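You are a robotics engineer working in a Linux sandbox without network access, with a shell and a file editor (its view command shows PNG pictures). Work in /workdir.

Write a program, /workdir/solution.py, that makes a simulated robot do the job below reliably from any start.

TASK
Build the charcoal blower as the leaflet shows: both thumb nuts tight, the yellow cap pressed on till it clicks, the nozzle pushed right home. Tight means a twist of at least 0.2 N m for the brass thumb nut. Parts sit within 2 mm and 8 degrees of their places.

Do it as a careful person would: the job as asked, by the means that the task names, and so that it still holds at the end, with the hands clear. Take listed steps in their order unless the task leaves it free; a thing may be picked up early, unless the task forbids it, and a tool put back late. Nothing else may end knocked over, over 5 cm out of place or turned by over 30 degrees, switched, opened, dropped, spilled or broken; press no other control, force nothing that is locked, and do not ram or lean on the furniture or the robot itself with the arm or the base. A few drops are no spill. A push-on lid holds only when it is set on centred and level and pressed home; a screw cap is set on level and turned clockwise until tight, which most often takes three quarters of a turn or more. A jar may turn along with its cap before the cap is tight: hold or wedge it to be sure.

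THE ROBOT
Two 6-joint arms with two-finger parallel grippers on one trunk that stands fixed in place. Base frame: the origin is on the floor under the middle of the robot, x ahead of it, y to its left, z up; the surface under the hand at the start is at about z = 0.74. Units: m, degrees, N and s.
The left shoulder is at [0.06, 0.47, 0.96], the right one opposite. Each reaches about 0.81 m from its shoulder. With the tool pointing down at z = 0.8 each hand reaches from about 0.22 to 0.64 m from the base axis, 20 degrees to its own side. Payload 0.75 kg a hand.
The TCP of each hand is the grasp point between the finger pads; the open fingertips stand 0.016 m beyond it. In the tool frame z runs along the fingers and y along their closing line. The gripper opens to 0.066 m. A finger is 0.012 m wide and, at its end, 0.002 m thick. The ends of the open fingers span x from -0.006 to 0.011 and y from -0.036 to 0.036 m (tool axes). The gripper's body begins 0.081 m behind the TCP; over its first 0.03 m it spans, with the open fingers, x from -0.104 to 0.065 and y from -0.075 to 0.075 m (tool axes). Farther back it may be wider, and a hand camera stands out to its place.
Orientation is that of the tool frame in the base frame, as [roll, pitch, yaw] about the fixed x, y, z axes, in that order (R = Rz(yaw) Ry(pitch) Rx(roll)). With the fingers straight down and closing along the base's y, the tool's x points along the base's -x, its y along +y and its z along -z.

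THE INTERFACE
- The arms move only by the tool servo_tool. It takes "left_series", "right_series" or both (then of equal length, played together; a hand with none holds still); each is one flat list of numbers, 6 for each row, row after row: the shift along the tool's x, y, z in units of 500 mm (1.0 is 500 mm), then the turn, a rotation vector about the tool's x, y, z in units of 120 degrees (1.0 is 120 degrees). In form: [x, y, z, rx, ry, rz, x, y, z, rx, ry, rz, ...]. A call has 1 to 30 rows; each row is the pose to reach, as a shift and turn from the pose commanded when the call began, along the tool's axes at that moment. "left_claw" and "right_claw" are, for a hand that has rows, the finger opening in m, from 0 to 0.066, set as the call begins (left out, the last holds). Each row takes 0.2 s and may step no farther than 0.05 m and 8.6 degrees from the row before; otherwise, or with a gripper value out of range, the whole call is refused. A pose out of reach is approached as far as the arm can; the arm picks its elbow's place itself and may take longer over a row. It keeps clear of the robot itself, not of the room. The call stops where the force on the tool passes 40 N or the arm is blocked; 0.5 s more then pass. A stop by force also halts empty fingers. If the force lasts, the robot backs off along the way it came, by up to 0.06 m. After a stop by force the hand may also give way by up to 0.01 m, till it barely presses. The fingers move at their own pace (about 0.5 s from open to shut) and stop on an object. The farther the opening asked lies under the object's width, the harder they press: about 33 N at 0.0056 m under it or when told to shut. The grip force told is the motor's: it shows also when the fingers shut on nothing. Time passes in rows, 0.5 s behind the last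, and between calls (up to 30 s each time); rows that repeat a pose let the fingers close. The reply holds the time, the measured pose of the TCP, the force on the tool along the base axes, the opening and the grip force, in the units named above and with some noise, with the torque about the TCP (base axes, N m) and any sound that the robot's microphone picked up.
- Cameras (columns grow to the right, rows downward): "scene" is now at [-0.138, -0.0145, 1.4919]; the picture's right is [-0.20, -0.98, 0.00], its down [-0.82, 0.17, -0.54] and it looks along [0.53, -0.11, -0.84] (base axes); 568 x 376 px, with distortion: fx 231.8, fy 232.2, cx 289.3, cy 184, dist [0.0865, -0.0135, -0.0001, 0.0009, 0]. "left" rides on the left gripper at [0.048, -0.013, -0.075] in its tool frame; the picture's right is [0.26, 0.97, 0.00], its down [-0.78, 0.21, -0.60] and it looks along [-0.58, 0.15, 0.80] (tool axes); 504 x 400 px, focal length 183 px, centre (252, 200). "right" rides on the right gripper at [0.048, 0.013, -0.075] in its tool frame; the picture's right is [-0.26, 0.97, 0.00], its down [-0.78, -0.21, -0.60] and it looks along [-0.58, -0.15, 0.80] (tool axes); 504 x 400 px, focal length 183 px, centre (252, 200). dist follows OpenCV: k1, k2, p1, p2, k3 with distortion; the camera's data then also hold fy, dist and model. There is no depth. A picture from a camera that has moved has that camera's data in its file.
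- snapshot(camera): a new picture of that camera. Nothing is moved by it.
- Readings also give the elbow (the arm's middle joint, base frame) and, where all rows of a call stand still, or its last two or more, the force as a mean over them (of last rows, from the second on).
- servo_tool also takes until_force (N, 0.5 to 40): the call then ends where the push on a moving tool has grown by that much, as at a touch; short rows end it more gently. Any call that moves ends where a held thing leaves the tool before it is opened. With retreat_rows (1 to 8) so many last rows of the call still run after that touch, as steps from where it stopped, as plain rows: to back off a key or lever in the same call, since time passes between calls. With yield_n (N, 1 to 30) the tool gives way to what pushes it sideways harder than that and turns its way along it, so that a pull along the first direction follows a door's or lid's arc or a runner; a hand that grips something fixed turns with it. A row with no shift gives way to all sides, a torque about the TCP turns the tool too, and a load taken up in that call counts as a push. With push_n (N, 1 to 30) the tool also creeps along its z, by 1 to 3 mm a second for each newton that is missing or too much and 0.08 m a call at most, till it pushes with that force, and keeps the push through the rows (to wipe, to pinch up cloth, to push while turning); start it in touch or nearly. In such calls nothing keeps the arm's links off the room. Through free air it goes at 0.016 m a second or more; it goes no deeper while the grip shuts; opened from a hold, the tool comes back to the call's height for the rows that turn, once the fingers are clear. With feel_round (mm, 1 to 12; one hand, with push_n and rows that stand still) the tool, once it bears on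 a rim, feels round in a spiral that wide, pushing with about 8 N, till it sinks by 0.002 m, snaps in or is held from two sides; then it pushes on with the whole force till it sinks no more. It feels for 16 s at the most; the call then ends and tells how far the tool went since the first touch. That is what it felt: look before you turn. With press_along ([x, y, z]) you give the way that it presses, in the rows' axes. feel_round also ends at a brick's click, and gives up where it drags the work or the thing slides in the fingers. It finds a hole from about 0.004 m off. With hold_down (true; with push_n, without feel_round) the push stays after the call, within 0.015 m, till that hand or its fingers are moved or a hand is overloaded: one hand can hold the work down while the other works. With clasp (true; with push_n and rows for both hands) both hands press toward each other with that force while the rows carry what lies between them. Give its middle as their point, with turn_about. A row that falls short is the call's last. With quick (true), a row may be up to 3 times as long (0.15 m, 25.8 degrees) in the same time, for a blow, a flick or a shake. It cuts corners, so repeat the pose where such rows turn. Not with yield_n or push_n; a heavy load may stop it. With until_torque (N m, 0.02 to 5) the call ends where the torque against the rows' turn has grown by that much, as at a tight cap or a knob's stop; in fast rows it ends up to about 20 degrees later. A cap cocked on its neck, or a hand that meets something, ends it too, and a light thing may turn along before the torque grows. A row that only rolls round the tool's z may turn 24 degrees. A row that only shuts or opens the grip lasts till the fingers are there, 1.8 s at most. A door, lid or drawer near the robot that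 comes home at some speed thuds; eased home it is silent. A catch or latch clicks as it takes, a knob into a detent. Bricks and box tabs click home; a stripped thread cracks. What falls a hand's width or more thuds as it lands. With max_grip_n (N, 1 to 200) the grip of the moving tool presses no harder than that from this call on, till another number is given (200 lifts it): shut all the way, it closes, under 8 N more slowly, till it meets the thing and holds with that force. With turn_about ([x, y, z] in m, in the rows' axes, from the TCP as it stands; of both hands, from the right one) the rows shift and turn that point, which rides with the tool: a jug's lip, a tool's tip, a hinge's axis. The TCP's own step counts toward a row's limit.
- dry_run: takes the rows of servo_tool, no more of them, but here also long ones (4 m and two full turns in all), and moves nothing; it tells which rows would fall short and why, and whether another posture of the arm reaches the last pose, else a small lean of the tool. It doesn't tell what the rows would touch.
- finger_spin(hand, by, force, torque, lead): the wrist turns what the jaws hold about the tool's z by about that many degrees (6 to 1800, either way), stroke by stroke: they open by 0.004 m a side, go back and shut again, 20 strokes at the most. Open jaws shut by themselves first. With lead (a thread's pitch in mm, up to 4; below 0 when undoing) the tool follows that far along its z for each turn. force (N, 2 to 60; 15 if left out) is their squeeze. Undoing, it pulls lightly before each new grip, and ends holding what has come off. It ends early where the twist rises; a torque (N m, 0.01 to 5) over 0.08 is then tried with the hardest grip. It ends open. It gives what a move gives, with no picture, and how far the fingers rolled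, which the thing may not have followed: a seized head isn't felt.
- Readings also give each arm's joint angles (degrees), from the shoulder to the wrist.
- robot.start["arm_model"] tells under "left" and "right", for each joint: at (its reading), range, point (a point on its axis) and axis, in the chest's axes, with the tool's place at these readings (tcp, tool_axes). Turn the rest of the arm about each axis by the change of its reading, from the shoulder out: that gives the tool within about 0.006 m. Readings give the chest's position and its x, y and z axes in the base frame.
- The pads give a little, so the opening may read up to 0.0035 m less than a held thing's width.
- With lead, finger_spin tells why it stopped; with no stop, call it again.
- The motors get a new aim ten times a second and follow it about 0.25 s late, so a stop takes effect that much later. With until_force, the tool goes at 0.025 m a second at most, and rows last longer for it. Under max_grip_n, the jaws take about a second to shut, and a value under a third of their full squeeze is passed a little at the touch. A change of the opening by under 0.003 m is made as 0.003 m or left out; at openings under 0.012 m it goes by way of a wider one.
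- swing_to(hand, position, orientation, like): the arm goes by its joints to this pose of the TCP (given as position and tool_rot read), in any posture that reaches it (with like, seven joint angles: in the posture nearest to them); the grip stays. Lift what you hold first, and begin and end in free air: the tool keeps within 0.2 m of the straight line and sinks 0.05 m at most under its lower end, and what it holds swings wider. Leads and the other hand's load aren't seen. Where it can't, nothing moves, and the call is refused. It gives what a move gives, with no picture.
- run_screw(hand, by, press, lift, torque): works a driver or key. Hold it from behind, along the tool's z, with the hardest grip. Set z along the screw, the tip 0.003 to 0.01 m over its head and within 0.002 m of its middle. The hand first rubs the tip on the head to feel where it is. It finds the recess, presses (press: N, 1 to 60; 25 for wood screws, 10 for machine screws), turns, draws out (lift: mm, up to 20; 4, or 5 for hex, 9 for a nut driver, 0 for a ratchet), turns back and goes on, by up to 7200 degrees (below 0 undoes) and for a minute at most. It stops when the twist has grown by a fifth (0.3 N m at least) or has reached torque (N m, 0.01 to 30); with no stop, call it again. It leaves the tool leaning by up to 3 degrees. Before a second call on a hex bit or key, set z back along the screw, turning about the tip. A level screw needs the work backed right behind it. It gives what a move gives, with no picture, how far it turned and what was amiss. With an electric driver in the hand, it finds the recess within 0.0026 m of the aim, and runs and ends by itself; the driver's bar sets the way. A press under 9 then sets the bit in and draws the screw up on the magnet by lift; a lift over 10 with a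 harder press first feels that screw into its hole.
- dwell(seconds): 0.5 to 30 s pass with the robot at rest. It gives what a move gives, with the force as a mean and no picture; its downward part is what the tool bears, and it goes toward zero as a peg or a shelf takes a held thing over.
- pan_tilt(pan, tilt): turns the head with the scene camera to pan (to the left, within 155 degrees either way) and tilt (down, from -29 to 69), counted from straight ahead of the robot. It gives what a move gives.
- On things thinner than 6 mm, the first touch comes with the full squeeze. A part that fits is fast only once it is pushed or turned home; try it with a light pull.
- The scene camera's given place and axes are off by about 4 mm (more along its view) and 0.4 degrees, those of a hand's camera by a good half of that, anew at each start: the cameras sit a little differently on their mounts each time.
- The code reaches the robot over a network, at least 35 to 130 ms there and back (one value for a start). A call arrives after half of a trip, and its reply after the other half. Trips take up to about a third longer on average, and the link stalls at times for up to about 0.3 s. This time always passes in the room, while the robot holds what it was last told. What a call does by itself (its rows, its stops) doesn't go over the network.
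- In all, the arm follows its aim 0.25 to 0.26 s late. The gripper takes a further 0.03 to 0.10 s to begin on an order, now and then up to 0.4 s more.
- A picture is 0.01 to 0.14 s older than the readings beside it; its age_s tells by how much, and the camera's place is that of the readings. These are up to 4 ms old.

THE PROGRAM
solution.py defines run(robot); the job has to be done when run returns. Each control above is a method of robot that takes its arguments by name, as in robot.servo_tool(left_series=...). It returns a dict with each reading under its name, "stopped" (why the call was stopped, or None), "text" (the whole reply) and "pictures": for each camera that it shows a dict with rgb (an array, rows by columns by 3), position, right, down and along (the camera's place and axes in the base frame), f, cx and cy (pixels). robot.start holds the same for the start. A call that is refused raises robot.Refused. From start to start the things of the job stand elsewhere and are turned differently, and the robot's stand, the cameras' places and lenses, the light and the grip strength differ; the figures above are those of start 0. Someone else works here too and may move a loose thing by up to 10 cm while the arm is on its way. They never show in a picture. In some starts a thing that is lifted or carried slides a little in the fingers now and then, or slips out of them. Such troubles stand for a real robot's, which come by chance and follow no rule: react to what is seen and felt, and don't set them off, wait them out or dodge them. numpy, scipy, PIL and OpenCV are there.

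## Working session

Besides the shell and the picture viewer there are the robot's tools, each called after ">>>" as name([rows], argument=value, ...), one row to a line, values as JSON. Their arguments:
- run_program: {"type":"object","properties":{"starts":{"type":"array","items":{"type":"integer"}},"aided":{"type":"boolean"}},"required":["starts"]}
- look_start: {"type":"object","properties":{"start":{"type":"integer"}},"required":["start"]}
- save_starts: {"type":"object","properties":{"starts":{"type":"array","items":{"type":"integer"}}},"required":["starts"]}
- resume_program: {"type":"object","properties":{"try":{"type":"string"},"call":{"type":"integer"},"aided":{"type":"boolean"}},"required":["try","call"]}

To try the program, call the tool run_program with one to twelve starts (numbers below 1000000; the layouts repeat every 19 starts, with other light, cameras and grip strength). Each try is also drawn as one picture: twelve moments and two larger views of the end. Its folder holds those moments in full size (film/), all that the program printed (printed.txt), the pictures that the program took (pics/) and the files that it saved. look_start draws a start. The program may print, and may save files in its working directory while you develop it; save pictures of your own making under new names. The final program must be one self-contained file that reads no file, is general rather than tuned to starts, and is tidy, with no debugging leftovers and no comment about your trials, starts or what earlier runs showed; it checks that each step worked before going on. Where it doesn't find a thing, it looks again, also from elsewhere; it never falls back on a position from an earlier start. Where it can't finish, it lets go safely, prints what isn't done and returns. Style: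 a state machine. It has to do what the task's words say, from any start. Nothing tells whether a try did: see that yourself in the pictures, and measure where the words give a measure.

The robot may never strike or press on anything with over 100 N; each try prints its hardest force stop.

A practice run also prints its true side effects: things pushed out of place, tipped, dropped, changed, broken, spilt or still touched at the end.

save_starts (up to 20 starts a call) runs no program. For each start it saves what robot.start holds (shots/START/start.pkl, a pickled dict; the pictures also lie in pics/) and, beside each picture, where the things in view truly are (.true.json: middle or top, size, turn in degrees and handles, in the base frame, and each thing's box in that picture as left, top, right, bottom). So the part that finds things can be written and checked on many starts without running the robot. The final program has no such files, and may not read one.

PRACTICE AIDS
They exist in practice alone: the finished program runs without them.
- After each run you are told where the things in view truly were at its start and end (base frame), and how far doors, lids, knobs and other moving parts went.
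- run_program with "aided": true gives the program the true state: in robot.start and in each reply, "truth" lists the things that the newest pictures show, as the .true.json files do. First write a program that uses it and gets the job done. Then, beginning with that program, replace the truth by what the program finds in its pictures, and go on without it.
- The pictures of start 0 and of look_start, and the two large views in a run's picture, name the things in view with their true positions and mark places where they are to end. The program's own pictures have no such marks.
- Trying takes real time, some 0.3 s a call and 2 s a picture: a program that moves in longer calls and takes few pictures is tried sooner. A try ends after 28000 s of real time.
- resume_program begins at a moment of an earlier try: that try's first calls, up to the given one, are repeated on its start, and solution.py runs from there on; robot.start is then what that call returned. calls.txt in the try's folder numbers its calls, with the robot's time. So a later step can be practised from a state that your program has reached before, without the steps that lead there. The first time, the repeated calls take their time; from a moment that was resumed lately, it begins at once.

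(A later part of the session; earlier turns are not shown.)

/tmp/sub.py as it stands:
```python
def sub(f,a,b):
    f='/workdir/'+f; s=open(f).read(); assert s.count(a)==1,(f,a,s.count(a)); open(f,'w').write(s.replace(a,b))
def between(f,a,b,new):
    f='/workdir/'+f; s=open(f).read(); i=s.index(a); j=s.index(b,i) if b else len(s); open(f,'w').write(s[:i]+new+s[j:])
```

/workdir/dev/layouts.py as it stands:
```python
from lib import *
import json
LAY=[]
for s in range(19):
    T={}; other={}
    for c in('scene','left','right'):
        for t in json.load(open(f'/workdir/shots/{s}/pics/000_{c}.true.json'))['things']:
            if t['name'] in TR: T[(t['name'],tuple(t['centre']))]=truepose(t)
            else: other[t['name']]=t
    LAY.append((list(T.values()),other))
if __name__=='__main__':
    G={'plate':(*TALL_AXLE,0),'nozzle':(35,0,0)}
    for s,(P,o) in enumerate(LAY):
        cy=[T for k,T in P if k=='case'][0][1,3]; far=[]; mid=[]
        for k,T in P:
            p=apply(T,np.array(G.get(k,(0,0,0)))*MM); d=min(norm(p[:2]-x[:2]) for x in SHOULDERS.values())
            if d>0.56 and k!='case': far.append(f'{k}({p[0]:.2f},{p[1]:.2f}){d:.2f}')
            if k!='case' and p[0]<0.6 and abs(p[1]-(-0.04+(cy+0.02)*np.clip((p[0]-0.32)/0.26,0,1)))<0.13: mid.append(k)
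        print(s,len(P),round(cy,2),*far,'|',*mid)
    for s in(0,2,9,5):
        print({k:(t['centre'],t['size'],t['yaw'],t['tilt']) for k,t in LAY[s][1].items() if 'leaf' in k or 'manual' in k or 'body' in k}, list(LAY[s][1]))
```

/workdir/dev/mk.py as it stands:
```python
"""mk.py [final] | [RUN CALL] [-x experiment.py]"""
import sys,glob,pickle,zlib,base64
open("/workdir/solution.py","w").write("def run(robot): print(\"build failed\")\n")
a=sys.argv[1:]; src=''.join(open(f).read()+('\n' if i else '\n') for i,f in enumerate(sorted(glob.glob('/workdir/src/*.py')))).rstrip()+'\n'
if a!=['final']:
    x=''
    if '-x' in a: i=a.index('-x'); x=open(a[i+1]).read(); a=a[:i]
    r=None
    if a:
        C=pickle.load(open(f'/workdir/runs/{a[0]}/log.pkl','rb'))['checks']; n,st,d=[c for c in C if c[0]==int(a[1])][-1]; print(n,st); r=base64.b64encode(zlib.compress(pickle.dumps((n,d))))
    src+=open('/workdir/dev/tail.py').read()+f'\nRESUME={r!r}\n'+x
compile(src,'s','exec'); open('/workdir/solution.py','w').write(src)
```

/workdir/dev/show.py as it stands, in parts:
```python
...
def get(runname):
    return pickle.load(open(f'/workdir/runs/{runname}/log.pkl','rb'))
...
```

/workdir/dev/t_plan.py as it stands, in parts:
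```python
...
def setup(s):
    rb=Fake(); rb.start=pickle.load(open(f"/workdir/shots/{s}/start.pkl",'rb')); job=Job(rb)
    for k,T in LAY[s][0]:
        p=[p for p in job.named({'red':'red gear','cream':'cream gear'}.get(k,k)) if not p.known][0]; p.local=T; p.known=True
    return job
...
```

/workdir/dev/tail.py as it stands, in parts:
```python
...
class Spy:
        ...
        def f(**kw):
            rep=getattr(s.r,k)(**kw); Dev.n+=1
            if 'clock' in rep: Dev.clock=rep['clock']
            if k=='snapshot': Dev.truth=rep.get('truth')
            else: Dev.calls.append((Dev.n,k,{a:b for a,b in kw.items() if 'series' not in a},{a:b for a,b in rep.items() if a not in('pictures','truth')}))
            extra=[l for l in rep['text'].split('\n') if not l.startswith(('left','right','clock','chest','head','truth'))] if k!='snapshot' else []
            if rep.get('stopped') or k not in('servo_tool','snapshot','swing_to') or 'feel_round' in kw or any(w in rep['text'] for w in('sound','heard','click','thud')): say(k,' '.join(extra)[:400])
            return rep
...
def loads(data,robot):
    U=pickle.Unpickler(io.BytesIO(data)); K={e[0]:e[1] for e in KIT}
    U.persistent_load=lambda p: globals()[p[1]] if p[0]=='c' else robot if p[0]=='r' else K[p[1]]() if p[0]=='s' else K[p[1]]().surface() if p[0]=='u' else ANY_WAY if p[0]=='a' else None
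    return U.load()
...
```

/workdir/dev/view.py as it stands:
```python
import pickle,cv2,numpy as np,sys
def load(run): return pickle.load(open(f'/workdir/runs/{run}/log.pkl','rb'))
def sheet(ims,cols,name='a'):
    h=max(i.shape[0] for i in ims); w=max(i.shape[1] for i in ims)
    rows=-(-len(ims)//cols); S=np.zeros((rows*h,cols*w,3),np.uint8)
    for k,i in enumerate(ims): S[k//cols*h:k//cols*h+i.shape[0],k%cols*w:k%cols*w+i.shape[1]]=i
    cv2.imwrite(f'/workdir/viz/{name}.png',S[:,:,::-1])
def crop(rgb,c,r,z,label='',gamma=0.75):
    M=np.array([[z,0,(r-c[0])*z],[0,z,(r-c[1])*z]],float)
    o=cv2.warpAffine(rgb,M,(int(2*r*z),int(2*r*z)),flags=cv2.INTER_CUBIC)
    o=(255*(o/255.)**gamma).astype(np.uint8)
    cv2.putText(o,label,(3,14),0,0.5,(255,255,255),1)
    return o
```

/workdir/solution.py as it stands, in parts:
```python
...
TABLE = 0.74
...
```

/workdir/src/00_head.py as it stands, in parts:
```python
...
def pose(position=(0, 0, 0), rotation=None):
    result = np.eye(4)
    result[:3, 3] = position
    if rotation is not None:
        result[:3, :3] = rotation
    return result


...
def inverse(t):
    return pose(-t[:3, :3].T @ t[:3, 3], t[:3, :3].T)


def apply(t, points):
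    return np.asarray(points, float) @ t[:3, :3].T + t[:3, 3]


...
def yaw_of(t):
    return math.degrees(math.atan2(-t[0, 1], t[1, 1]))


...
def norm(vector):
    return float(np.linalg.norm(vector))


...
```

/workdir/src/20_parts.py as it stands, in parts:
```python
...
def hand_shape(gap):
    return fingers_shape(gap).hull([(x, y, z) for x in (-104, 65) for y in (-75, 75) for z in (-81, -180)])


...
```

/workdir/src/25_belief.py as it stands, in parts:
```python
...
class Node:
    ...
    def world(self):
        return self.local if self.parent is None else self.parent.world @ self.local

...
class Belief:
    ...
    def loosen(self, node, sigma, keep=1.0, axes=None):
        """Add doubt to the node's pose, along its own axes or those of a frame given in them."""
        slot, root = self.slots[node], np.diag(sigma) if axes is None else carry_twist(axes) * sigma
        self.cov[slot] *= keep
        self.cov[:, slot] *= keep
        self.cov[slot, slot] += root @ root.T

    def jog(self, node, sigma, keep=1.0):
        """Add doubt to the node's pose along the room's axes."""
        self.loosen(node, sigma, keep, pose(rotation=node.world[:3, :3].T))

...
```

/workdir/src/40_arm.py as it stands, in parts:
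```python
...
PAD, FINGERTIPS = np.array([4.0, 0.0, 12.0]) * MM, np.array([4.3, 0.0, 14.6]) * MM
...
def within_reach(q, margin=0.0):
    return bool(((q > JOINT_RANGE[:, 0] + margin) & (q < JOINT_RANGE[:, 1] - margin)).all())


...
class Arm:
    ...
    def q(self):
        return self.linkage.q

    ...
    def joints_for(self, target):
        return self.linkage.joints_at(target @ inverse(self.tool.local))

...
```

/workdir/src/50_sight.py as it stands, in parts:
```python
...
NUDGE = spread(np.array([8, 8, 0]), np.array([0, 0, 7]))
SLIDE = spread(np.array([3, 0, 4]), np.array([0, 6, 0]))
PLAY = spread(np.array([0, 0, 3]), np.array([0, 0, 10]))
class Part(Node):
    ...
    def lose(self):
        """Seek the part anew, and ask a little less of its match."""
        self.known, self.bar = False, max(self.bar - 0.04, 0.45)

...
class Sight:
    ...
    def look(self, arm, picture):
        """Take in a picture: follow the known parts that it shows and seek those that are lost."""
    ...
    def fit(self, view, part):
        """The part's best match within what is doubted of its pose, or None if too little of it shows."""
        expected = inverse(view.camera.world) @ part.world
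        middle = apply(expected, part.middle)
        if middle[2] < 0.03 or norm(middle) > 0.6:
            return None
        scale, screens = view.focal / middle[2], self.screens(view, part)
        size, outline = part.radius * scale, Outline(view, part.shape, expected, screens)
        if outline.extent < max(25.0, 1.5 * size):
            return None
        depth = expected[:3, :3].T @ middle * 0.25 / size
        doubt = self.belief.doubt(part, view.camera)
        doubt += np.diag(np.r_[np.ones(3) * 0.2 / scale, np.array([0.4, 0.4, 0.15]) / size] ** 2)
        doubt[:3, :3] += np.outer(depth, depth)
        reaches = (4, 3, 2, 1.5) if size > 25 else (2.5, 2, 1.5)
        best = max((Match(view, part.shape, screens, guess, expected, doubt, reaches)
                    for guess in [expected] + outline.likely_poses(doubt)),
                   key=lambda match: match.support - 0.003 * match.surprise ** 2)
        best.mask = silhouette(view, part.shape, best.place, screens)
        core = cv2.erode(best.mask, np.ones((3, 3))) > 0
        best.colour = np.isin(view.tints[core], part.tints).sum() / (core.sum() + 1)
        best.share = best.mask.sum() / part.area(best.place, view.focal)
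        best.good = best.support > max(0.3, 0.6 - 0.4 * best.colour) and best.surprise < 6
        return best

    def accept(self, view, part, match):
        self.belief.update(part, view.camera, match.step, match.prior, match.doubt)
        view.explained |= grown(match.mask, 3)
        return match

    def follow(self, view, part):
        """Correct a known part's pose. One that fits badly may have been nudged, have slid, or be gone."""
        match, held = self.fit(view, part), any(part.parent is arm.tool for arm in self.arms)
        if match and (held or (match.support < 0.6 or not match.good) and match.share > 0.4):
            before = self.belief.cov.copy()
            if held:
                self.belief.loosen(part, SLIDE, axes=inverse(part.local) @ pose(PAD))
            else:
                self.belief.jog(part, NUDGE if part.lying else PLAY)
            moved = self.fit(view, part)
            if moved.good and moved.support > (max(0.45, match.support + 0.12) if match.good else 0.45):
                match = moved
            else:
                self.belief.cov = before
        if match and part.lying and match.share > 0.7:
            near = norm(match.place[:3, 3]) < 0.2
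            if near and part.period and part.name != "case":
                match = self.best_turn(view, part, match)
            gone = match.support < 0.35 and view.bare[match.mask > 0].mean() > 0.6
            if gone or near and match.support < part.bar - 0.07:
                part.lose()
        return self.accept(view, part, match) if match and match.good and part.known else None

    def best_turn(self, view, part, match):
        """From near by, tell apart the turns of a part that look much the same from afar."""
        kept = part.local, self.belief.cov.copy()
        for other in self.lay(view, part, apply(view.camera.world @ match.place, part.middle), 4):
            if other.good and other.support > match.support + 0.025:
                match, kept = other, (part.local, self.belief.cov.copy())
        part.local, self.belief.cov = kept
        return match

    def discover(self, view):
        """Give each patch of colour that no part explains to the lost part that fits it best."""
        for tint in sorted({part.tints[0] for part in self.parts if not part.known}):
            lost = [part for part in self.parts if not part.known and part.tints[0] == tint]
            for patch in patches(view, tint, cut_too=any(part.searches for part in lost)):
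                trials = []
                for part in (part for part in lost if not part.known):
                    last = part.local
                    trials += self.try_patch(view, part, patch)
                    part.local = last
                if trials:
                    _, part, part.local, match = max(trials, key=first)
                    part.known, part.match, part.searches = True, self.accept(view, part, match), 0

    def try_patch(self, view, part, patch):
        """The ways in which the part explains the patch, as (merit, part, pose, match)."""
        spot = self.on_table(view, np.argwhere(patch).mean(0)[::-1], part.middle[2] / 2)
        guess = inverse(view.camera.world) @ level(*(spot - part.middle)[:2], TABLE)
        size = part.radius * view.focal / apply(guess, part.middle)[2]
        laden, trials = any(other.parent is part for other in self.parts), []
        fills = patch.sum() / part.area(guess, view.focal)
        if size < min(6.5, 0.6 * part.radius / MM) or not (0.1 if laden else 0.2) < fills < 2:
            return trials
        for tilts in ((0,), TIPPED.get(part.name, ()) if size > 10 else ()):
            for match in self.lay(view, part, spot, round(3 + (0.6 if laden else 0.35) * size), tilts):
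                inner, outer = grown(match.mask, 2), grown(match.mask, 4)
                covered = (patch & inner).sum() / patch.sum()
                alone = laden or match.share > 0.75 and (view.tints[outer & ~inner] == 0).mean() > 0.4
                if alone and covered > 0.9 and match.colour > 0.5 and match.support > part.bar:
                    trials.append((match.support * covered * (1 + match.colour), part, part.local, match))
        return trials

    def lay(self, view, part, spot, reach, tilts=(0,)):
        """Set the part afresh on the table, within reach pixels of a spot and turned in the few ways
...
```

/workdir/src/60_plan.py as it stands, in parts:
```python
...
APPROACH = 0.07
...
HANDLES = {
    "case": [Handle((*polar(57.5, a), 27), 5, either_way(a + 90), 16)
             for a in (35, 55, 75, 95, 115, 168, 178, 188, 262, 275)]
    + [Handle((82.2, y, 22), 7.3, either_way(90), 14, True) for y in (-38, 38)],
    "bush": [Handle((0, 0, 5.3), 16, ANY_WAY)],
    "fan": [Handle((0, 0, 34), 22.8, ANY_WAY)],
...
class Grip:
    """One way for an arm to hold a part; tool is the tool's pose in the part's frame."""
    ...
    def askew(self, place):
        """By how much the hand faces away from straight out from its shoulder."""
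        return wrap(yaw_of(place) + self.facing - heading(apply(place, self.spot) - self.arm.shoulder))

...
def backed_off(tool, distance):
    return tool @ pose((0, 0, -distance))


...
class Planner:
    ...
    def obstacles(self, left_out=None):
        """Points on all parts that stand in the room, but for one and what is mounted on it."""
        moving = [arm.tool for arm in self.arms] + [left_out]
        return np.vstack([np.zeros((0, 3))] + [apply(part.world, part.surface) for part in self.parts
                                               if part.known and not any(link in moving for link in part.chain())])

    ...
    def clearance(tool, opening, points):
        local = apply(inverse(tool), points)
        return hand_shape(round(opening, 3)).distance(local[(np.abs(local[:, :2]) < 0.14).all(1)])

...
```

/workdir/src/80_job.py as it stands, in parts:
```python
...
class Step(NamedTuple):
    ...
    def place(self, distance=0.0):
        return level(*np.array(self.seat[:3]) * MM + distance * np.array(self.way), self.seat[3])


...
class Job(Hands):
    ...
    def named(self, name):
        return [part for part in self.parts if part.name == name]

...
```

```bash
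cd /workdir; nproc; cat dev/t_plan.py; grep -n '==' runs/037_start121/out.txt | sed -n 1,200p | awk -F'[][]' '$2>300 && $2<460'
```

```text
2
"""dry planning of the whole job on the true layouts"""
from layouts import *
import time
class Fake: Refused=KeyError
def setup(s):
    rb=Fake(); rb.start=pickle.load(open(f"/workdir/shots/{s}/start.pkl",'rb')); job=Job(rb)
    for k,T in LAY[s][0]:
        p=[p for p in job.named({'red':'red gear','cream':'cream gear'}.get(k,k)) if not p.known][0]; p.local=T; p.known=True
    return job
def tag(g): return f'{g.part.name[:5]}:{g.arm.side[0]}{g.lean}{"*"*g.rough}'
for s in map(int,sys.argv[1:]) if sys.argv[1:] else range(19):
    job=setup(s); o=[]; t0=time.time()
    def move(g,pl): o.append('('+tag(g)+')'); g.part.local=pl
    def draw(g,pl): o.append('['+tag(g)+f',{heading(g.spot):.0f}]'); g.part.local=pl@level(-0.008,0,0,-5)
    def lift(g): o.append(tag(g)+f'/{g.askew(g.part.world):.0f}/{g.askew(job.base.world@job.seat):.0f}')
    def line_up():
        p=job.grip.part; p.parent=job.base; p.local=job.step.place(); job.done+=1; job.grip=None; job.effort=0; return 'take_stock'
    job.move,job.draw,job.lift,job.line_up=move,draw,lift,line_up
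    job.finish=job.recover=job.search=lambda: None
    job.state='take_stock'; job.run(); print(s,job.done,f'{time.time()-t0:.0f}s',*o)
155:[353] == check t=544
158:[355] == take_stock t=546
159:[355] == search t=546
161:[359] == take_stock t=555
162:[359] == fetch t=555
169:[372] == recover t=579
171:[375] == take_stock t=582
172:[375] == search t=582
187:[405] == take_stock t=625
188:[405] == search t=625
203:[437] == take_stock t=677
204:[437] == search t=677
```

```bash
cd /workdir; (cd dev; nohup python3 t_plan.py > /tmp/plan.txt 2>&1 &) ; cat > /tmp/x.py <<'E'
def experiment(job):
    job.idle_twist=0.1
E
python3 dev/mk.py 037_start121 372 -x /tmp/x.py
```

```text
372 recover
```

>>> resume_program(try="037_start121", call=372, aided=true)

```text
start 121: the program ran to its end; ended at 781 s after 226 calls; force stops 0; side effects: none; picture: runs/038_start121/film.png
truly, at the start (base frame, m): bronze bush middle [0.425, 0.067, 0.745], turned -165.0 degrees; fan wheel middle [0.322, 0.206, 0.761], turned 29.0 degrees; blower side plate middle [0.675, 0.372, 0.765], turned -135.0 degrees; cream double gear middle [0.354, -0.021, 0.75], turned -170.0 degrees; red crank gear middle [0.643, -0.354, 0.75], turned -146.0 degrees; blower crank middle [0.515, -0.274, 0.761], turned -35.0 degrees; blower nozzle middle [0.507, -0.19, 0.757], turned 173.0 degrees; brass thumb nut middle [0.475, 0.155, 0.747], turned 39.0 degrees; brass thumb nut middle [0.534, 0.156, 0.747], turned -28.0 degrees; yellow crank cap middle [0.413, -0.133, 0.747], turned -131.0 degrees; blue blower case middle [0.587, 0.005, 0.77], turned -90.0 degrees
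truly, at the end (base frame, m): fan wheel middle [0.295, -0.011, 0.776], turned 14.0 degrees; blower side plate middle [0.289, -0.018, 0.805], turned -94.0 degrees; cream double gear middle [0.348, -0.181, 0.75], turned -178.0 degrees; red crank gear middle [0.643, -0.354, 0.75], turned -146.0 degrees; blower crank middle [0.515, -0.274, 0.761], turned -35.0 degrees; blower nozzle middle [0.507, -0.19, 0.757], turned 173.0 degrees; brass thumb nut middle [0.465, 0.143, 0.75], turned -43.0 degrees; brass thumb nut middle [0.239, 0.035, 0.791], turned 41.0 degrees; yellow crank cap middle [0.413, -0.133, 0.747], turned -131.0 degrees; blue faucet lever middle [0.478, 0.552, 0.746], turned -140.0 degrees; blue gland nut middle [0.46, 0.64, 0.748], turned -90.0 degrees; brass spindle middle [0.57, 0.56, 0.766], turned -90.0 degrees
```

```bash
cd /workdir; cut -c1-200 runs/038_start121/out.txt | head -150; cat /tmp/plan.txt
```

```text
[372] == recover t=0
[375]  look 0 l | 
[375] == take_stock t=582
[375] == fetch t=582
[375] take nut left lean 22 askew 25  [0.47 0.14]
[377]  look 1 l | nut:8,7,8,t42
[377] >> Setback in fetch: the nut lies elsewhere.
[377] == recover t=590
[380] >> Setback in recover: Matrix is not positive definite. bt)),
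                              ~~~~~~~~~~~~~~~~~~~~^^^^^^^
  File "solution.py", line 570, in likely_poses
    root, dice = np.linalg.cholesky(doubt), np.random.default_rng(0)
                 ~~~~~~~~~~~~~~~~~~^^^^^^^
    r = gufunc(a, signature=signature)
    raise LinAlgError("Matrix is not positive definite")
numpy.linalg.LinAlgError: Matrix is not positive definite

[380] == recover t=594
[383] >> Setback in recover: Matrix is not positive definite. bt)),
                              ~~~~~~~~~~~~~~~~~~~~^^^^^^^
  File "solution.py", line 570, in likely_poses
    root, dice = np.linalg.cholesky(doubt), np.random.default_rng(0)
                 ~~~~~~~~~~~~~~~~~~^^^^^^^
    r = gufunc(a, signature=signature)
    raise LinAlgError("Matrix is not positive definite")
numpy.linalg.LinAlgError: Matrix is not positive definite

[383] == recover t=597
[386] >> Setback in recover: Matrix is not positive definite. bt)),
                              ~~~~~~~~~~~~~~~~~~~~^^^^^^^
  File "solution.py", line 570, in likely_poses
    root, dice = np.linalg.cholesky(doubt), np.random.default_rng(0)
                 ~~~~~~~~~~~~~~~~~~^^^^^^^
    r = gufunc(a, signature=signature)
    raise LinAlgError("Matrix is not positive definite")
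numpy.linalg.LinAlgError: Matrix is not positive definite

[386] == recover t=600
[389] >> Setback in recover: Matrix is not positive definite. bt)),
                              ~~~~~~~~~~~~~~~~~~~~^^^^^^^
  File "solution.py", line 570, in likely_poses
    root, dice = np.linalg.cholesky(doubt), np.random.default_rng(0)
                 ~~~~~~~~~~~~~~~~~~^^^^^^^
    r = gufunc(a, signature=signature)
    raise LinAlgError("Matrix is not positive definite")
numpy.linalg.LinAlgError: Matrix is not positive definite

[389] == recover t=602
[392] >> Setback in recover: Matrix is not positive definite. bt)),
                              ~~~~~~~~~~~~~~~~~~~~^^^^^^^
  File "solution.py", line 570, in likely_poses
    root, dice = np.linalg.cholesky(doubt), np.random.default_rng(0)
                 ~~~~~~~~~~~~~~~~~~^^^^^^^
    r = gufunc(a, signature=signature)
    raise LinAlgError("Matrix is not positive definite")
numpy.linalg.LinAlgError: Matrix is not positive definite

[392] == recover t=605
[395] >> Setback in recover: Matrix is not positive definite. bt)),
                              ~~~~~~~~~~~~~~~~~~~~^^^^^^^
  File "solution.py", line 570, in likely_poses
    root, dice = np.linalg.cholesky(doubt), np.random.default_rng(0)
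                 ~~~~~~~~~~~~~~~~~~^^^^^^^
    r = gufunc(a, signature=signature)
    raise LinAlgError("Matrix is not positive definite")
numpy.linalg.LinAlgError: Matrix is not positive definite

[395] == recover t=607
[398] >> Setback in recover: Matrix is not positive definite. bt)),
                              ~~~~~~~~~~~~~~~~~~~~^^^^^^^
  File "solution.py", line 570, in likely_poses
    root, dice = np.linalg.cholesky(doubt), np.random.default_rng(0)
                 ~~~~~~~~~~~~~~~~~~^^^^^^^
    r = gufunc(a, signature=signature)
    raise LinAlgError("Matrix is not positive definite")
numpy.linalg.LinAlgError: Matrix is not positive definite

[398] == recover t=610
[401] >> Setback in recover: Matrix is not positive definite. bt)),
                              ~~~~~~~~~~~~~~~~~~~~^^^^^^^
  File "solution.py", line 570, in likely_poses
    root, dice = np.linalg.cholesky(doubt), np.random.default_rng(0)
                 ~~~~~~~~~~~~~~~~~~^^^^^^^
    r = gufunc(a, signature=signature)
    raise LinAlgError("Matrix is not positive definite")
numpy.linalg.LinAlgError: Matrix is not positive definite

[401] == recover t=612
[404] >> Setback in recover: Matrix is not positive definite. bt)),
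                              ~~~~~~~~~~~~~~~~~~~~^^^^^^^
  File "solution.py", line 570, in likely_poses
    root, dice = np.linalg.cholesky(doubt), np.random.default_rng(0)
                 ~~~~~~~~~~~~~~~~~~^^^^^^^
    r = gufunc(a, signature=signature)
    raise LinAlgError("Matrix is not positive definite")
numpy.linalg.LinAlgError: Matrix is not positive definite

[404] == recover t=615
[407] >> Setback in recover: Matrix is not positive definite. bt)),
                              ~~~~~~~~~~~~~~~~~~~~^^^^^^^
  File "solution.py", line 570, in likely_poses
    root, dice = np.linalg.cholesky(doubt), np.random.default_rng(0)
                 ~~~~~~~~~~~~~~~~~~^^^^^^^
    r = gufunc(a, signature=signature)
    raise LinAlgError("Matrix is not positive definite")
numpy.linalg.LinAlgError: Matrix is not positive definite

[407] == recover t=617
[410] >> Setback in recover: Matrix is not positive definite. bt)),
                              ~~~~~~~~~~~~~~~~~~~~^^^^^^^
  File "solution.py", line 570, in likely_poses
    root, dice = np.linalg.cholesky(doubt), np.random.default_rng(0)
                 ~~~~~~~~~~~~~~~~~~^^^^^^^
    r = gufunc(a, signature=signature)
    raise LinAlgError("Matrix is not positive definite")
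numpy.linalg.LinAlgError: Matrix is not positive definite

[410] == recover t=620
[413] >> Setback in recover: Matrix is not positive definite. bt)),
                              ~~~~~~~~~~~~~~~~~~~~^^^^^^^
  File "solution.py", line 570, in likely_poses
    root, dice = np.linalg.cholesky(doubt), np.random.default_rng(0)
                 ~~~~~~~~~~~~~~~~~~^^^^^^^
    r = gufunc(a, signature=signature)
    raise LinAlgError("Matrix is not positive definite")
numpy.linalg.LinAlgError: Matrix is not positive definite
```

View /workdir/runs/038_start121/film.png

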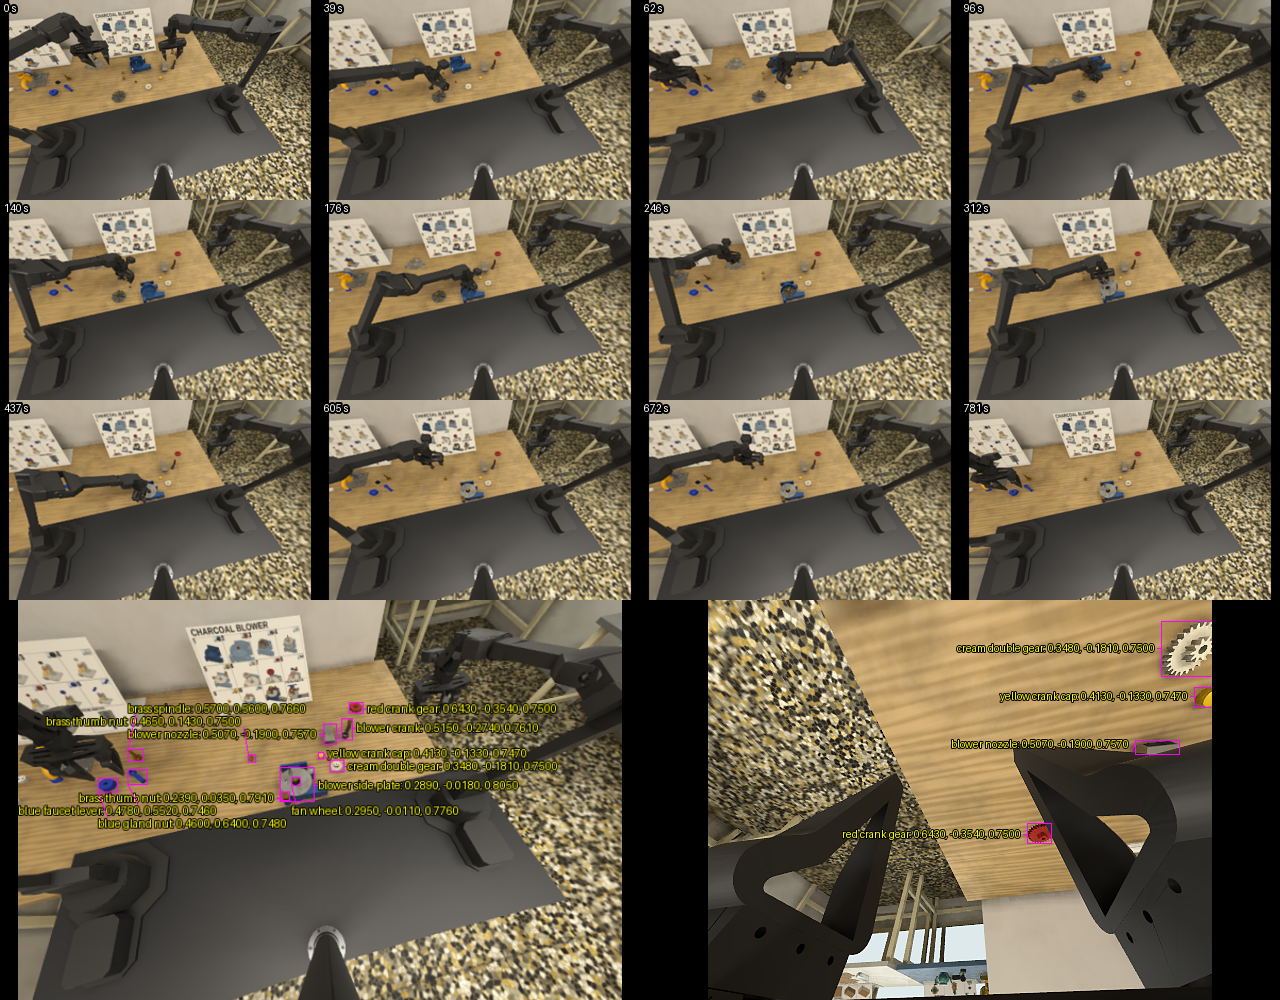

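```bash
cd /workdir/dev; cat t_look.py; cat lib.py | head -40; cat /tmp/plan.txt
```

```text
"""t_look.py RUN look... [lose=part] [searches=1]: redo looks and tell what is found"""
from show import *
a=sys.argv[1:]; opt=dict(x.split('=') for x in a if '=' in x); a=[x for x in a if '=' not in x]
r=glob.glob('/workdir/runs/'+a[0].replace('_','_start'))[0].split('/')[-1]; L=get(r)['looks']
for i in map(int,a[1:]):
    l=L[i]; job=loads(l['job'],None); pic=dict(l['pic']); pic['rgb']=cv2.imdecode(pic['rgb'],1); arm=[x for x in job.rig.arms if x.side==l['side']][0]
    for p in job.parts:
        if p.name==opt.get('lose','').replace('_',' ') and p.lying: p.known=False
        p.searches=int(opt.get('searches',p.searches))
    was={p:(p.known,p.world) for p in job.parts}; t=time.time(); job.sight.look(arm,pic)
    print(i,'%.1fs'%(time.time()-t),*[('+' if p.known else '-')+errs(job,[p],l['truth'])+(' s%.2f tilt%.0f'%(p.match.support,tilt_of(p.world)) if p.match else '') for p in was if was[p][0]!=p.known or p.known and norm(twist_between(was[p][1],p.world)[3:])>0.2])
import sys,glob,pickle; sys.path.insert(0,'/workdir/dev')
from view import *
for f in sorted(glob.glob('/workdir/src/*.py')): exec(compile(open(f).read(),f,'exec'))
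np.set_printoptions(linewidth=200,suppress=True)
TR={'blue blower case':('case',90,(6,-25)),'blower side plate':('plate',90,(-6,-7.5)),'fan wheel':('fan',0,(0,0)),'red crank gear':('red',0,(0,0)),'cream double gear':('cream',0,(0,0)),'blower crank':('crank',0,(24.5,0)),'blower nozzle':('nozzle',0,(44,0)),'brass thumb nut':('nut',0,(0,0)),'yellow crank cap':('cap',0,(0,0)),'bronze bush':('bush',0,(0,0))}
def things(t): return t['things'] if isinstance(t,dict) else t
def truepose(t):
    k,dy,off=TR[t['name']]; return k,level(t['centre'][0],t['centre'][1],t['foot_top_z'][0],t['yaw']+dy)@pose((-off[0]*MM,-off[1]*MM,0))
def camT(p):
    R=np.array([p['right'],p['down'],p['along']]).T; u,_,v=np.linalg.svd(R); return pose(p['position'],u@v)
def overlay(view,outs,c=None,r=None,z=3,label=''):
    px=np.vstack([o.pixels for o in outs]+[np.zeros((0,2))])
    if c is None: c=(px.min(0)+px.max(0))/2
    if r is None: r=(px.max(0)-px.min(0)).max()/2+8; z=z/r
    im=np.ascontiguousarray(crop(view.rgb,c,r,z,label))
    for o in outs:
        for p,w,f in zip(o.pixels,o.contrast,o.offset):
            q=((p-c+r)*z*16).round().astype(int)
            cv2.circle(im,tuple(map(int,q)),12,(0,255,0) if w>6 and abs(f)<0.7 else (255,0,255),-1,cv2.LINE_AA,4)
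    return im
def plot(series,w=380,h=230,label=''):
    im=np.full((h,w,3),255,np.uint8); allv=np.concatenate([np.array(s) for s in series]); lo,hi=allv.min(0),allv.max(0)
    for s,c in zip(series,[(0,0,220),(220,0,0),(0,150,0),(0,0,0),(200,0,200)]):
        p=((np.array(s)-lo)/(hi-lo+1e-9)*[w-10,-(h-30)]+[5,h-5]).astype(np.int32); cv2.polylines(im,[p],False,c,1,cv2.LINE_AA)
    cv2.putText(im,f'{label} x{lo[0]:.1f}..{hi[0]:.1f} y{lo[1]:.2f}..{hi[1]:.2f}',(3,14),0,0.45,(0,0,0)); return im
```

```bash
cd /workdir/dev; cat > tmp.py <<'E'
from show import *
D=get('038_start121'); L=D['looks']
def mine(job): 
    c=job.belief.cov; s=np.sqrt(np.abs(np.diag(c)))+1e-12; return np.linalg.eigvalsh(c/s/s[:,None]).min()
for n,st,b in D['checks'][:6]:
    print(n,st,mine(loads(b,None)))
for i in range(len(L)):
    l=L[i]; job=loads(l['job'],None); pic=dict(l['pic']); pic['rgb']=cv2.imdecode(pic['rgb'],1); arm=[x for x in job.rig.arms if x.side==l['side']][0]
    print('look',i,mine(job))
    for nm in('update','loosen','attach'):
        def w(f,nm=nm):
            def g(*a,**k):
                b=mine(job); f(*a,**k); m=mine(job)
                if m<-1e-9 and b>-1e-9: print('  ',nm,getattr(a[0],'name',a[0]),b,m); import traceback; traceback.print_stack(limit=5)
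            return g
        setattr(job.belief,nm,w(getattr(job.belief,nm)))
    job.sight.look(arm,pic); print(mine(job))
    if i>2: break
E
python3 tmp.py
```

```text
372 recover 0.002547556952896125
375 take_stock 0.001507852197506049
375 fetch 0.001507852197506049
377 recover -1.4778165161007155
380 recover -1.503741069754567
383 recover -1.4912800761567615
look 0 0.002547710398803453
0.001507852197506049
look 1 0.002783238309530427
   update nut 0.002783240888734972 -1.4778165161007155
-1.4778165161007155  File "/workdir/dev/tmp.py", line 17, in <module>
    job.sight.look(arm,pic); print(mine(job))
  File "/workdir/src/50_sight.py", line 79, in look
    self.discover(view)
  File "/workdir/src/50_sight.py", line 205, in discover
    part.known, part.match, part.searches = True, self.accept(view, part, match), 0
  File "/workdir/src/50_sight.py", line 157, in accept
    self.belief.update(part, view.camera, match.step, match.prior, match.doubt)
  File "/workdir/dev/tmp.py", line 14, in g
    if m<-1e-9 and b>-1e-9: print('  ',nm,getattr(a[0],'name',a[0]),b,m); import traceback; traceback.print_stack(limit=5)
```

```bash
cd /workdir; PYTHONPATH=/tmp python3 - <<'E'
from sub import *
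f='src/50_sight.py'
sub(f,'''        best.good = best.support > max(0.3, 0.6 - 0.4 * best.colour) and best.surprise < 6
        return best

    def accept(self, view, part, match):
''','''        best.good = best.support > max(0.3, 0.6 - 0.4 * best.colour) and best.surprise < 6
        best.premise = part.local, self.belief.cov.copy()
        return best

    def accept(self, view, part, match):
        part.local, self.belief.cov = match.premise
''')
between(f,'        match, held = self.fit(view, part)','    def discover','''        match, held = self.fit(view, part), any(part.parent is arm.tool for arm in self.arms)
        if not match:
            return None
        premise = match.premise
        if held or (match.support < 0.6 or not match.good) and match.share > 0.4:
            if held:
                self.belief.loosen(part, SLIDE, axes=inverse(part.local) @ pose(PAD))
            else:
                self.belief.jog(part, NUDGE if part.lying else PLAY)
            moved = self.fit(view, part)
            if moved.good and moved.support > (max(0.45, match.support + 0.12) if match.good else 0.45):
                match = moved
        if part.lying and match.share > 0.7:
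            near = norm(match.place[:3, 3]) < 0.2
            if near and part.period and part.name != "case":
                match = self.best_turn(view, part, match)
            gone = match.support < 0.35 and view.bare[match.mask > 0].mean() > 0.6
            if gone or near and match.support < part.bar - 0.07:
                part.lose()
        part.local, self.belief.cov = premise
        return self.accept(view, part, match) if match.good and part.known else None

    def best_turn(self, view, part, match):
        """From near by, tell apart the turns of a part that look much the same from afar."""
        for other in self.lay(view, part, apply(view.camera.world @ match.place, part.middle), 4):
            if other.good and other.support > match.support + 0.025:
                match = other
        return match

''')
sub(f,'''                    _, part, part.local, match = max(trials, key=first)
''','''                    _, part, match = max(trials, key=first)
''')
sub(f,'as (merit, part, pose, match)','as (merit, part, match)')
sub(f,'part, part.local, match))','part, match))')
E
cd dev; python3 tmp.py 2>&1 | tail -6; cat /tmp/plan.txt
```

```text
380 recover -1.503741069754567
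383 recover -1.4912800761567615
look 0 0.002547710398803453
0.001507852197506049
look 1 0.002783238309530427
0.002808167725547101
```

```bash
cd /workdir; python3 dev/mk.py 037_start121 372 -x /tmp/x.py
```

```text
372 recover
```

>>> resume_program(try="037_start121", call=372, aided=true)

```text
start 121: the program ran to its end; ended at 1239 s after 419 calls; force stops 0; side effects: none; picture: runs/039_start121/film.png
truly, at the start (base frame, m): bronze bush middle [0.425, 0.067, 0.745], turned -165.0 degrees; fan wheel middle [0.322, 0.206, 0.761], turned 29.0 degrees; blower side plate middle [0.675, 0.372, 0.765], turned -135.0 degrees; cream double gear middle [0.354, -0.021, 0.75], turned -170.0 degrees; red crank gear middle [0.643, -0.354, 0.75], turned -146.0 degrees; blower crank middle [0.515, -0.274, 0.761], turned -35.0 degrees; blower nozzle middle [0.507, -0.19, 0.757], turned 173.0 degrees; brass thumb nut middle [0.475, 0.155, 0.747], turned 39.0 degrees; brass thumb nut middle [0.534, 0.156, 0.747], turned -28.0 degrees; yellow crank cap middle [0.413, -0.133, 0.747], turned -131.0 degrees; blue blower case middle [0.587, 0.005, 0.77], turned -90.0 degrees
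truly, at the end (base frame, m): fan wheel middle [0.292, -0.015, 0.776], turned 9.0 degrees; blower side plate middle [0.285, -0.022, 0.805], turned -99.0 degrees; cream double gear middle [0.298, 0.018, 0.797], turned -99.0 degrees; red crank gear middle [0.327, -0.006, 0.809], turned -98.0 degrees; blower crank middle [0.324, -0.031, 0.829], turned -98.0 degrees; blower nozzle middle [0.234, -0.138, 0.758], turned -98.0 degrees; brass thumb nut middle [0.319, -0.082, 0.791], turned 102.0 degrees; brass thumb nut middle [0.24, 0.034, 0.791], turned 36.0 degrees; yellow crank cap middle [0.327, -0.006, 0.828], turned -72.0 degrees; blue faucet lever middle [0.478, 0.552, 0.746], turned -140.0 degrees; blue gland nut middle [0.46, 0.64, 0.748], turned -90.0 degrees; brass spindle middle [0.57, 0.56, 0.766], turned -90.0 degrees; blue blower case middle [0.296, -0.041, 0.77], turned -99.0 degrees
```

```bash
cd /workdir; cut -c1-170 runs/039_start121/out.txt | head -70; cat /tmp/plan.txt
```

```text
[372] == recover t=0
[375]  look 0 l | 
[375] == take_stock t=582
[375] == fetch t=582
[375] take nut left lean -15 askew 112 rough [0.47 0.15]
[377]  look 1 l | nut:7,6,11,t42
[380]  look 2 l | nut:7,6,11,t42
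[383]   gap 23.8 of 25.4
[386]  look 3 l | nut:5,1,1,t2
[391]  look 4 l | nut:5,1,0
[391] == take_stock t=618
[391] == fetch t=618
[391] take nut left lean 22 askew -29  [0.45 0.18]
[393]  look 5 l | nut:6,1,0
[396]  look 6 l | nut:6,1,0
[401]   gap 23.7 of 25.4
[404]  look 7 l | cream:4,1,-0,-1d nut:3,2,0,t1 cap:4,1,-0
[409]  look 8 l | case:4,1,0,-0d cream:4,1,-0,-1d nut:3,2,-0 cap:4,1,0
[409] == take_stock t=647
[409] == fetch t=647
[409] take nut right lean 0 askew 46  [ 0.31 -0.14]
[413]  look 9 r | case:4,1,0,-0d plate:4,1,1,-0d cream:4,1,-0,-1d nut:3,1,-0
[417]  look 10 r | case:4,1,0,-0d plate:4,1,1,-0d fan:4,1,-1,-1d cream:4,1,-0,-1d nut:3,1,-0 cap:4,1,0
[424]   gap 23.8 of 25.4
[425] == line_up t=677
[427]  look 11 r | case:4,1,0,-0d plate:4,2,1,-0d fan:4,1,-1,-1d nut:4,1,-0
[429]  look 12 r | case:3,1,0,-0d plate:4,1,1,-0d fan:4,1,-1,-1d nut:4,1,1 cap:4,1,-0
[432]  look 13 r | case:3,1,0,-0d plate:4,1,1,-0d fan:4,1,-1,-1d nut:3,0,0,t1 cap:4,1,-0
[433]  look 14 r | case:3,1,0,-0d plate:4,1,1,-0d fan:4,1,-1,-1d nut:3,0,0,t1 cap:4,1,-0
[433]   off [-0.   0.3 15.5] yaw 0.0 tilt 0.4
[433] == enter t=688
[435]  look 15 r | case:3,1,0,-0d plate:4,0,1,-0d fan:4,1,-1,-1d cream:4,1,-0,-1d nut:3,1,0 cap:4,1,-0
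[436]   off [0.  0.  6.3] yaw -0.0 tilt 0.1
[436] == check t=698
[438]  look 16 r | case:3,1,0,-0d plate:4,1,1,-0d fan:4,1,-1,-1d nut:3,1,0
[438]   off [ 0.  -0.1  6.1] yaw 0.0 tilt 0.3
[438] == screw t=700
[443]  look 17 r | case:4,1,0,-1d plate:4,0,1,-0d cream:4,1,-0,-1d nut:3,1,-0
[451]  look 18 r | case:3,1,0,-0d plate:5,1,1,-0d cream:4,1,-0,-1d nut:4,1,0
[458]  look 19 r | case:3,1,0,-0d plate:4,1,1,-1d cream:4,1,-0,-1d nut:4,0,-0
[465]  look 20 r | case:4,1,0,-0d plate:5,0,1,-0d cream:4,1,-0,-1d nut:4,0,0
[472]  look 21 r | case:4,0,0,-1d plate:4,1,1,-1d cream:4,1,-0,-1d nut:4,1,1
[478]  look 22 r | case:3,1,0,0d plate:4,1,1,-1d cream:4,1,-0,-1d nut:4,1,-0
[487]  look 23 r | case:3,0,0,-1d plate:4,0,1,-0d cream:4,1,-0,-1d nut:4,1,-0
[494]  look 24 r | case:4,1,0,-1d plate:4,1,1,-1d cream:4,1,-0,-1d nut:4,0,0
[503]  look 25 r | case:4,0,0,-0d plate:4,0,1,-0d cream:4,1,-0,-1d nut:4,0,1
[509] servo_tool stopped in row 18 (right hand): the torque grew by the amount asked; the commanded pose is now the measured one
[509]   off [ 0.4 -0.2  0.5] yaw -0.0 tilt 0.4
[509] == tighten t=848
[513]  look 26 r | case:4,1,0,-1d plate:4,0,1,-1d cream:4,0,-0,-1d nut:5,0,0
[534]   off [ 0.4 -0.2  0.2] yaw -0.0 tilt 0.5
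[534] == check t=877
[536]  look 27 r | case:3,1,0,0d plate:5,1,1,0d fan:5,0,-1,0d nut:5,1,-0
[536]   off [ 0.3 -0.2 -0.4] yaw 0.0 tilt 0.5
[536] == take_stock t=878
[536] == fetch t=878
[536] take cream gear right lean 0 askew -28  [ 0.35 -0.18]
[538]  look 28 r | cream:4,1,-0,-1d nut:5,1,-1 cap:4,0,-0
[541]  look 29 r | cream:4,1,-0,-1d nut:5,0,-1 cap:4,1,-0
[544]   gap 21.8 of 22.8
[545] == line_up t=893
[547]  look 30 r | case:3,1,0,0d plate:5,1,1,0d fan:5,-0,-1,0d cream:4,1,1,-0d nut:5,1,-0
[549]  look 31 r | case:3,1,0,0d plate:5,1,1,0d fan:5,0,-1,0d cream:5,0,0,-0d nut:5,1,-0
[557]  look 32 r | case:3,1,0,0d plate:5,1,1,0d fan:5,0,-1,0d cream:5,1,1,0d nut:5,1,-0
[558]  look 33 r | case:3,1,0,0d plate:5,1,1,0d fan:5,0,-1,0d cream:5,1,1,0d nut:5,1,-0
[558]   off [-0.3 -0.3 25.8] yaw 0.0 tilt 0.2
[558] == enter t=909
[560]  look 34 r | case:3,1,0,0d plate:5,1,1,0d fan:5,0,-1,0d cream:4,1,0,0d nut:5,1,-0
[560]   off [ 0.  -0.  12.4] yaw 0.0 tilt 0.1
[560] == slide_on t=914
0 10 29s (cap:r12) [case:r30,-172] bush:r0/4/-7 fan:l0/7/7 (plate:l22) plate:l0/30/55 nut:l0/3/2 (nut:l30) nut:r0/3/-0 cream:r0/33/36 red g:r0/-78/25 crank:r0/-19/5 cap:r0/0/25 (nozzl:r45*) nozzl:r12/-42/24
1 10 33s (nut:l0) (cream:r0) (crank:r12) [case:l12,-172] bush:r0/-5/-7 fan:l0/-7/4 plate:l0/72/55 nut:l0/4/2 (nut:r22) nut:r0/0/-0 cream:r0/60/36 (red g:r38) red g:r0/-40/25 crank:r0/0/-135 cap:l0/1/-35 (nozzl:r12) nozzl:r12/-100/24
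2 10 21s (red g:r0) (nut:r0) [case:r30,-172] bush:l0/-2/-2 fan:l0/-12/1 (plate:l45) plate:l0/-25/55 nut:l0/21/2 nut:r0/0/-0 cream:r0/78/36 red g:r0/0/25 crank:r0/109/5 cap:r0/-7/25 nozzl:r12/102/24
3 10 24s (nut:l0) (nut:r0) (cap:r0) (fan:l12) [case:r12,168] bush:r0/-0/-7 fan:l0/0/-2 (plate:l30) plate:l0/35/55 nut:l0/0/2 nut:r0/-0/-0 cream:r0/53/36 (red g:r38) red g:r0/-40/25 crank:r0/39/-135 cap:r0/0/25 (nozzl:r0) nozzl:r12/100/24
4 10 24s (nut:r0) (bush:r12) (cap:r0) [case:r30,-172] bush:r0/0/-7 fan:l0/-10/-5 plate:l0/85/40 nut:l0/3/2 nut:r0/0/-0 cream:r0/2/36 red g:r0/-3/25 (crank:r22*) crank:r0/-79/45 cap:r0/0/25 nozzl:r12/12/24
5 10 33s (cream:l0) (crank:r0) (cap:r12) (nut:l0) [case:l12,-172] (bush:r22) bush:r0/0/-7 fan:l0/1/4 plate:l0/-38/-95 nut:l0/0/2 (nut:l30) nut:r0/4/-0 cream:l0/75/-4 (red g:r38) red g:l0/24/55 crank:r0/0/-135 cap:r0/0/25 nozzl:r12/-55/24
6 10 31s (crank:r0) (nut:l0) (cap:r0) [case:r30,-172] (bush:r12) bush:r0/0/-7 fan:l0/-6/7 (plate:l12) plate:l0/-75/70 nut:l0/30/2 (nut:r22) nut:r0/0/-0 cream:r0/4/36 red g:r0/-1/25 crank:r0/-20/25 cap:r0/0/25 (nozzl:r0) nozzl:r12/-100/24
7 10 27s (cream:r0) (bush:l0) [case:l22,-172] bush:l0/0/-2 fan:l0/-1/1 (plate:l30) plate:l0/10/55 nut:l0/6/2 (nut:l22) nut:r0/44/-0 cream:r0/-30/36 red g:r0/113/25 crank:r0/99/5 cap:r0/5/25 nozzl:r12/-39/24
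8 10 31s (crank:l0) (cap:l0) (nut:l0) (cream:r12) [case:l0,-172] (bush:r30) bush:l0/3/-2 fan:l0/8/7 plate:l0/86/55 nut:l0/0/2 (nut:l30) nut:r0/7/-0 cream:r0/0/36 red g:r0/44/25 crank:l0/20/-35 cap:l0/0/-35 (nozzl:r22) nozzl:r12/0/24
9 10 29s (red g:l0) (cap:l0) (bush:r0) [case:l0,-172] bush:r0/0/-7 fan:l0/2/10 plate:l0/28/55 nut:l0/3/2 (nut:l30) nut:r0/-5/-0 cream:r0/-68/51 red g:l0/0/55 (crank:r22) crank:r0/60/5 cap:l0/0/-35 nozzl:r12/-102/24
10 10 29s (cream:r0) (nut:l0) (crank:r12) (cap:r0) [case:r30,-172] bush:l0/6/-2 fan:l0/-1/-8 plate:l0/38/-95 nut:l0/-6/2 (nut:l30) nut:r0/3/-0 cream:r0/45/36 red g:r0/7/25 crank:l0/-50/125 cap:r0/0/25 (nozzl:r0) nozzl:r12/100/24
11 10 30s (bush:l12) (cap:l0) (nut:l0) [case:l12,-172] bush:l0/0/-2 fan:l0/6/-2 plate:l0/36/-95 nut:l0/-7/2 (nut:r22) nut:r0/0/-0 (cream:r22) cream:r0/15/36 red g:r0/22/25 crank:r0/-96/45 cap:l0/0/-35 (nozzl:r12) nozzl:r12/100/24
12 10 28s (cream:l0) (nut:r0) [case:l22,-172] bush:r0/6/-7 fan:l0/1/7 plate:l0/51/55 nut:l0/3/2 nut:r0/-0/-0 cream:l0/0/-4 red g:r0/-0/25 (crank:r12*) crank:r0/79/5 cap:r0/-3/25 (nozzl:r12) nozzl:r12/-100/24
13 10 27s (cap:r0) (cream:l0) [case:l12,-172] bush:r0/-3/-7 fan:l0/-13/-2 plate:l0/41/-95 nut:l0/6/2 (nut:l30) nut:r0/3/-0 cream:l0/75/-4 red g:r0/-17/25 crank:r0/-80/45 cap:r0/0/25 (nozzl:r22) nozzl:r12/0/24
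Setback in fetch: the crank can't be got at.
14 7 21s (red g:r0) (nut:l0) (nut:l0) (cap:r0) [case:r30,-172] bush:l0/7/-2 fan:l0/2/-14 plate:l0/85/55 nut:l0/0/2 (nut:r12) nut:r0/0/-0 cream:r0/-68/51 red g:r0/0/25 (nozzl:r12*)
15 10 26s (red g:r0) (cap:r12) [case:r30,-172] bush:r0/2/-7 fan:l0/-14/1 (plate:l12) plate:l0/-30/-95 nut:l0/79/2 (nut:l30) nut:r0/3/-0 cream:r0/64/36 red g:r0/0/25 crank:r0/16/5 cap:l0/-50/-35 nozzl:r12/46/24
16 10 28s (cap:l0) (nut:l0) (red g:r12) (bush:l0) [case:l12,-172] bush:l0/0/-2 fan:l0/6/7 (plate:l30) plate:l0/55/55 nut:l0/0/2 (nut:r12) nut:r0/0/-0 cream:r0/-6/36 red g:r0/0/25 crank:r0/73/5 cap:l0/0/-35 nozzl:r12/27/24
17 10 30s (red g:r0) (fan:l0) (cap:r0) (nut:l0) (cream:r0) [case:r30,-172] bush:r0/3/-7 fan:l0/0/13 plate:l0/-80/85 (nut:l12) nut:l0/0/2 (nut:l30) nut:r0/3/-0 cream:r0/-30/36 red g:r0/0/25 (crank:r12) crank:r0/0/5 cap:r0/0/25 nozzl:r12/-98/24
18 10 23s (cap:l0) (crank:l12) (nut:r0) [case:r30,-172] bush:r0/-3/-7 fan:l0/-8/-2 (plate:l22) plate:l0/30/-95 nut:l0/-7/2 nut:r0/0/-0 cream:r0/86/36 red g:r0/-7/25 crank:l0/-40/125 cap:l0/0/-35 nozzl:r12/-27/24
```

```bash
cd /workdir/dev; grep -h 'take' ../runs/036_start109/out.txt | grep -v stock | cut -c1-120; cat > tmp.py <<'E'
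import sys; sys.argv=['x','-1']
exec(open('t_plan.py').read().split("for s in map")[0])
job=setup(14); c=job.named('crank')[0]; print(c.world[:2,3],yaw_of(c.world)); print([(p.name,p.world[:2,3].round(3)) for p in job.parts])
P=job.planner; pts=P.obstacles(c)
for p in job.parts:
    if p is not c: p.known=False
for h in HANDLES['crank']:
  for arm in job.rig.arms[1:]:
    for f in h.facings:
        for lean in (0,12,22,30,38,45,52,60):
            g=Grip(arm,c,h,f,lean); tool=c.world@g.tool; q=arm.joints_for(tool)
            ok=within_reach(q, np.array([5, 1.5, 8, 8, 10, 8])); ok2=within_reach(arm.joints_for(backed_off(tool, APPROACH)), 1)
            if ok: print(h.spot,f,lean,q.round(),ok2,round(g.askew(c.world)),'own',round(P.clearance(tool, g.opening, apply(c.world, c.surface))*1000,1),'low',round((apply(tool, hand_shape(g.opening).corners)[:, 2].min()-TABLE)*1000,1))
E
python3 tmp.py
```

```text
[32] take red gear right lean 0 askew 28  [ 0.29 -0.11]
[51] take nut left lean 0 askew -1  [0.33 0.02]
[70] take nut left lean 12 askew -8  [0.42 0.01]
[91] take cap right lean 0 askew 1  [ 0.44 -0.1 ]
[113] take case right lean 30 askew 44  [ 0.58 -0.02]
[131] take bush left lean 0 askew -10  [0.36 0.11]
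[180] take fan left lean 0 askew -5  [0.32 0.22]
[211] take plate left lean 0 askew 69  [0.59 0.32]
[237] take nut left lean 0 askew 0  [0.43 0.14]
[381] take nut right lean 12 askew 28  [0.31 0.1 ]
[402] take nut right lean 0 askew 0  [ 0.39 -0.12]
[536] take cream gear right lean 0 askew -9  [ 0.52 -0.37]
[565] take red gear right lean 0 askew 0  [ 0.37 -0.2 ]
[644] take nozzle right lean 12 askew -31 rough [ 0.68 -0.33]
[662] take crank right lean 45 askew -9  [ 0.75 -0.28]
[688] take crank right lean 0 askew 79  [ 0.51 -0.22]
[728] take cap right lean 0 askew 0  [ 0.45 -0.18]
[761] take nozzle right lean 12 askew -38  [ 0.57 -0.35]
[766] take nozzle right lean 12 askew -2  [ 0.56 -0.33]
[ 0.74168262 -0.2809858 ] 7.0
[('case', array([ 0.581, -0.02 ])), ('plate', array([0.587, 0.318])), ('fan', array([0.32 , 0.214])), ('nozzle', array([ 0.676, -0.328])), ('crank', array([ 0.742, -0.281])), ('red gear', array([ 0.287, -0.112])), ('cream gear', array([ 0.522, -0.368])), ('nut', array([0.412, 0.011])), ('nut', array([0.324, 0.017])), ('cap', array([ 0.434, -0.104])), ('bush', array([0.361, 0.112]))]
(0, 0, 4.8) 0 45 [ 18.  64.  53. -23.  19.  30.] True -8 own 6.8 low -0.5
(0, 0, 4.8) 20 45 [ 13.  65.  52.  29.  21. -38.] True 12 own 6.8 low -0.5
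```

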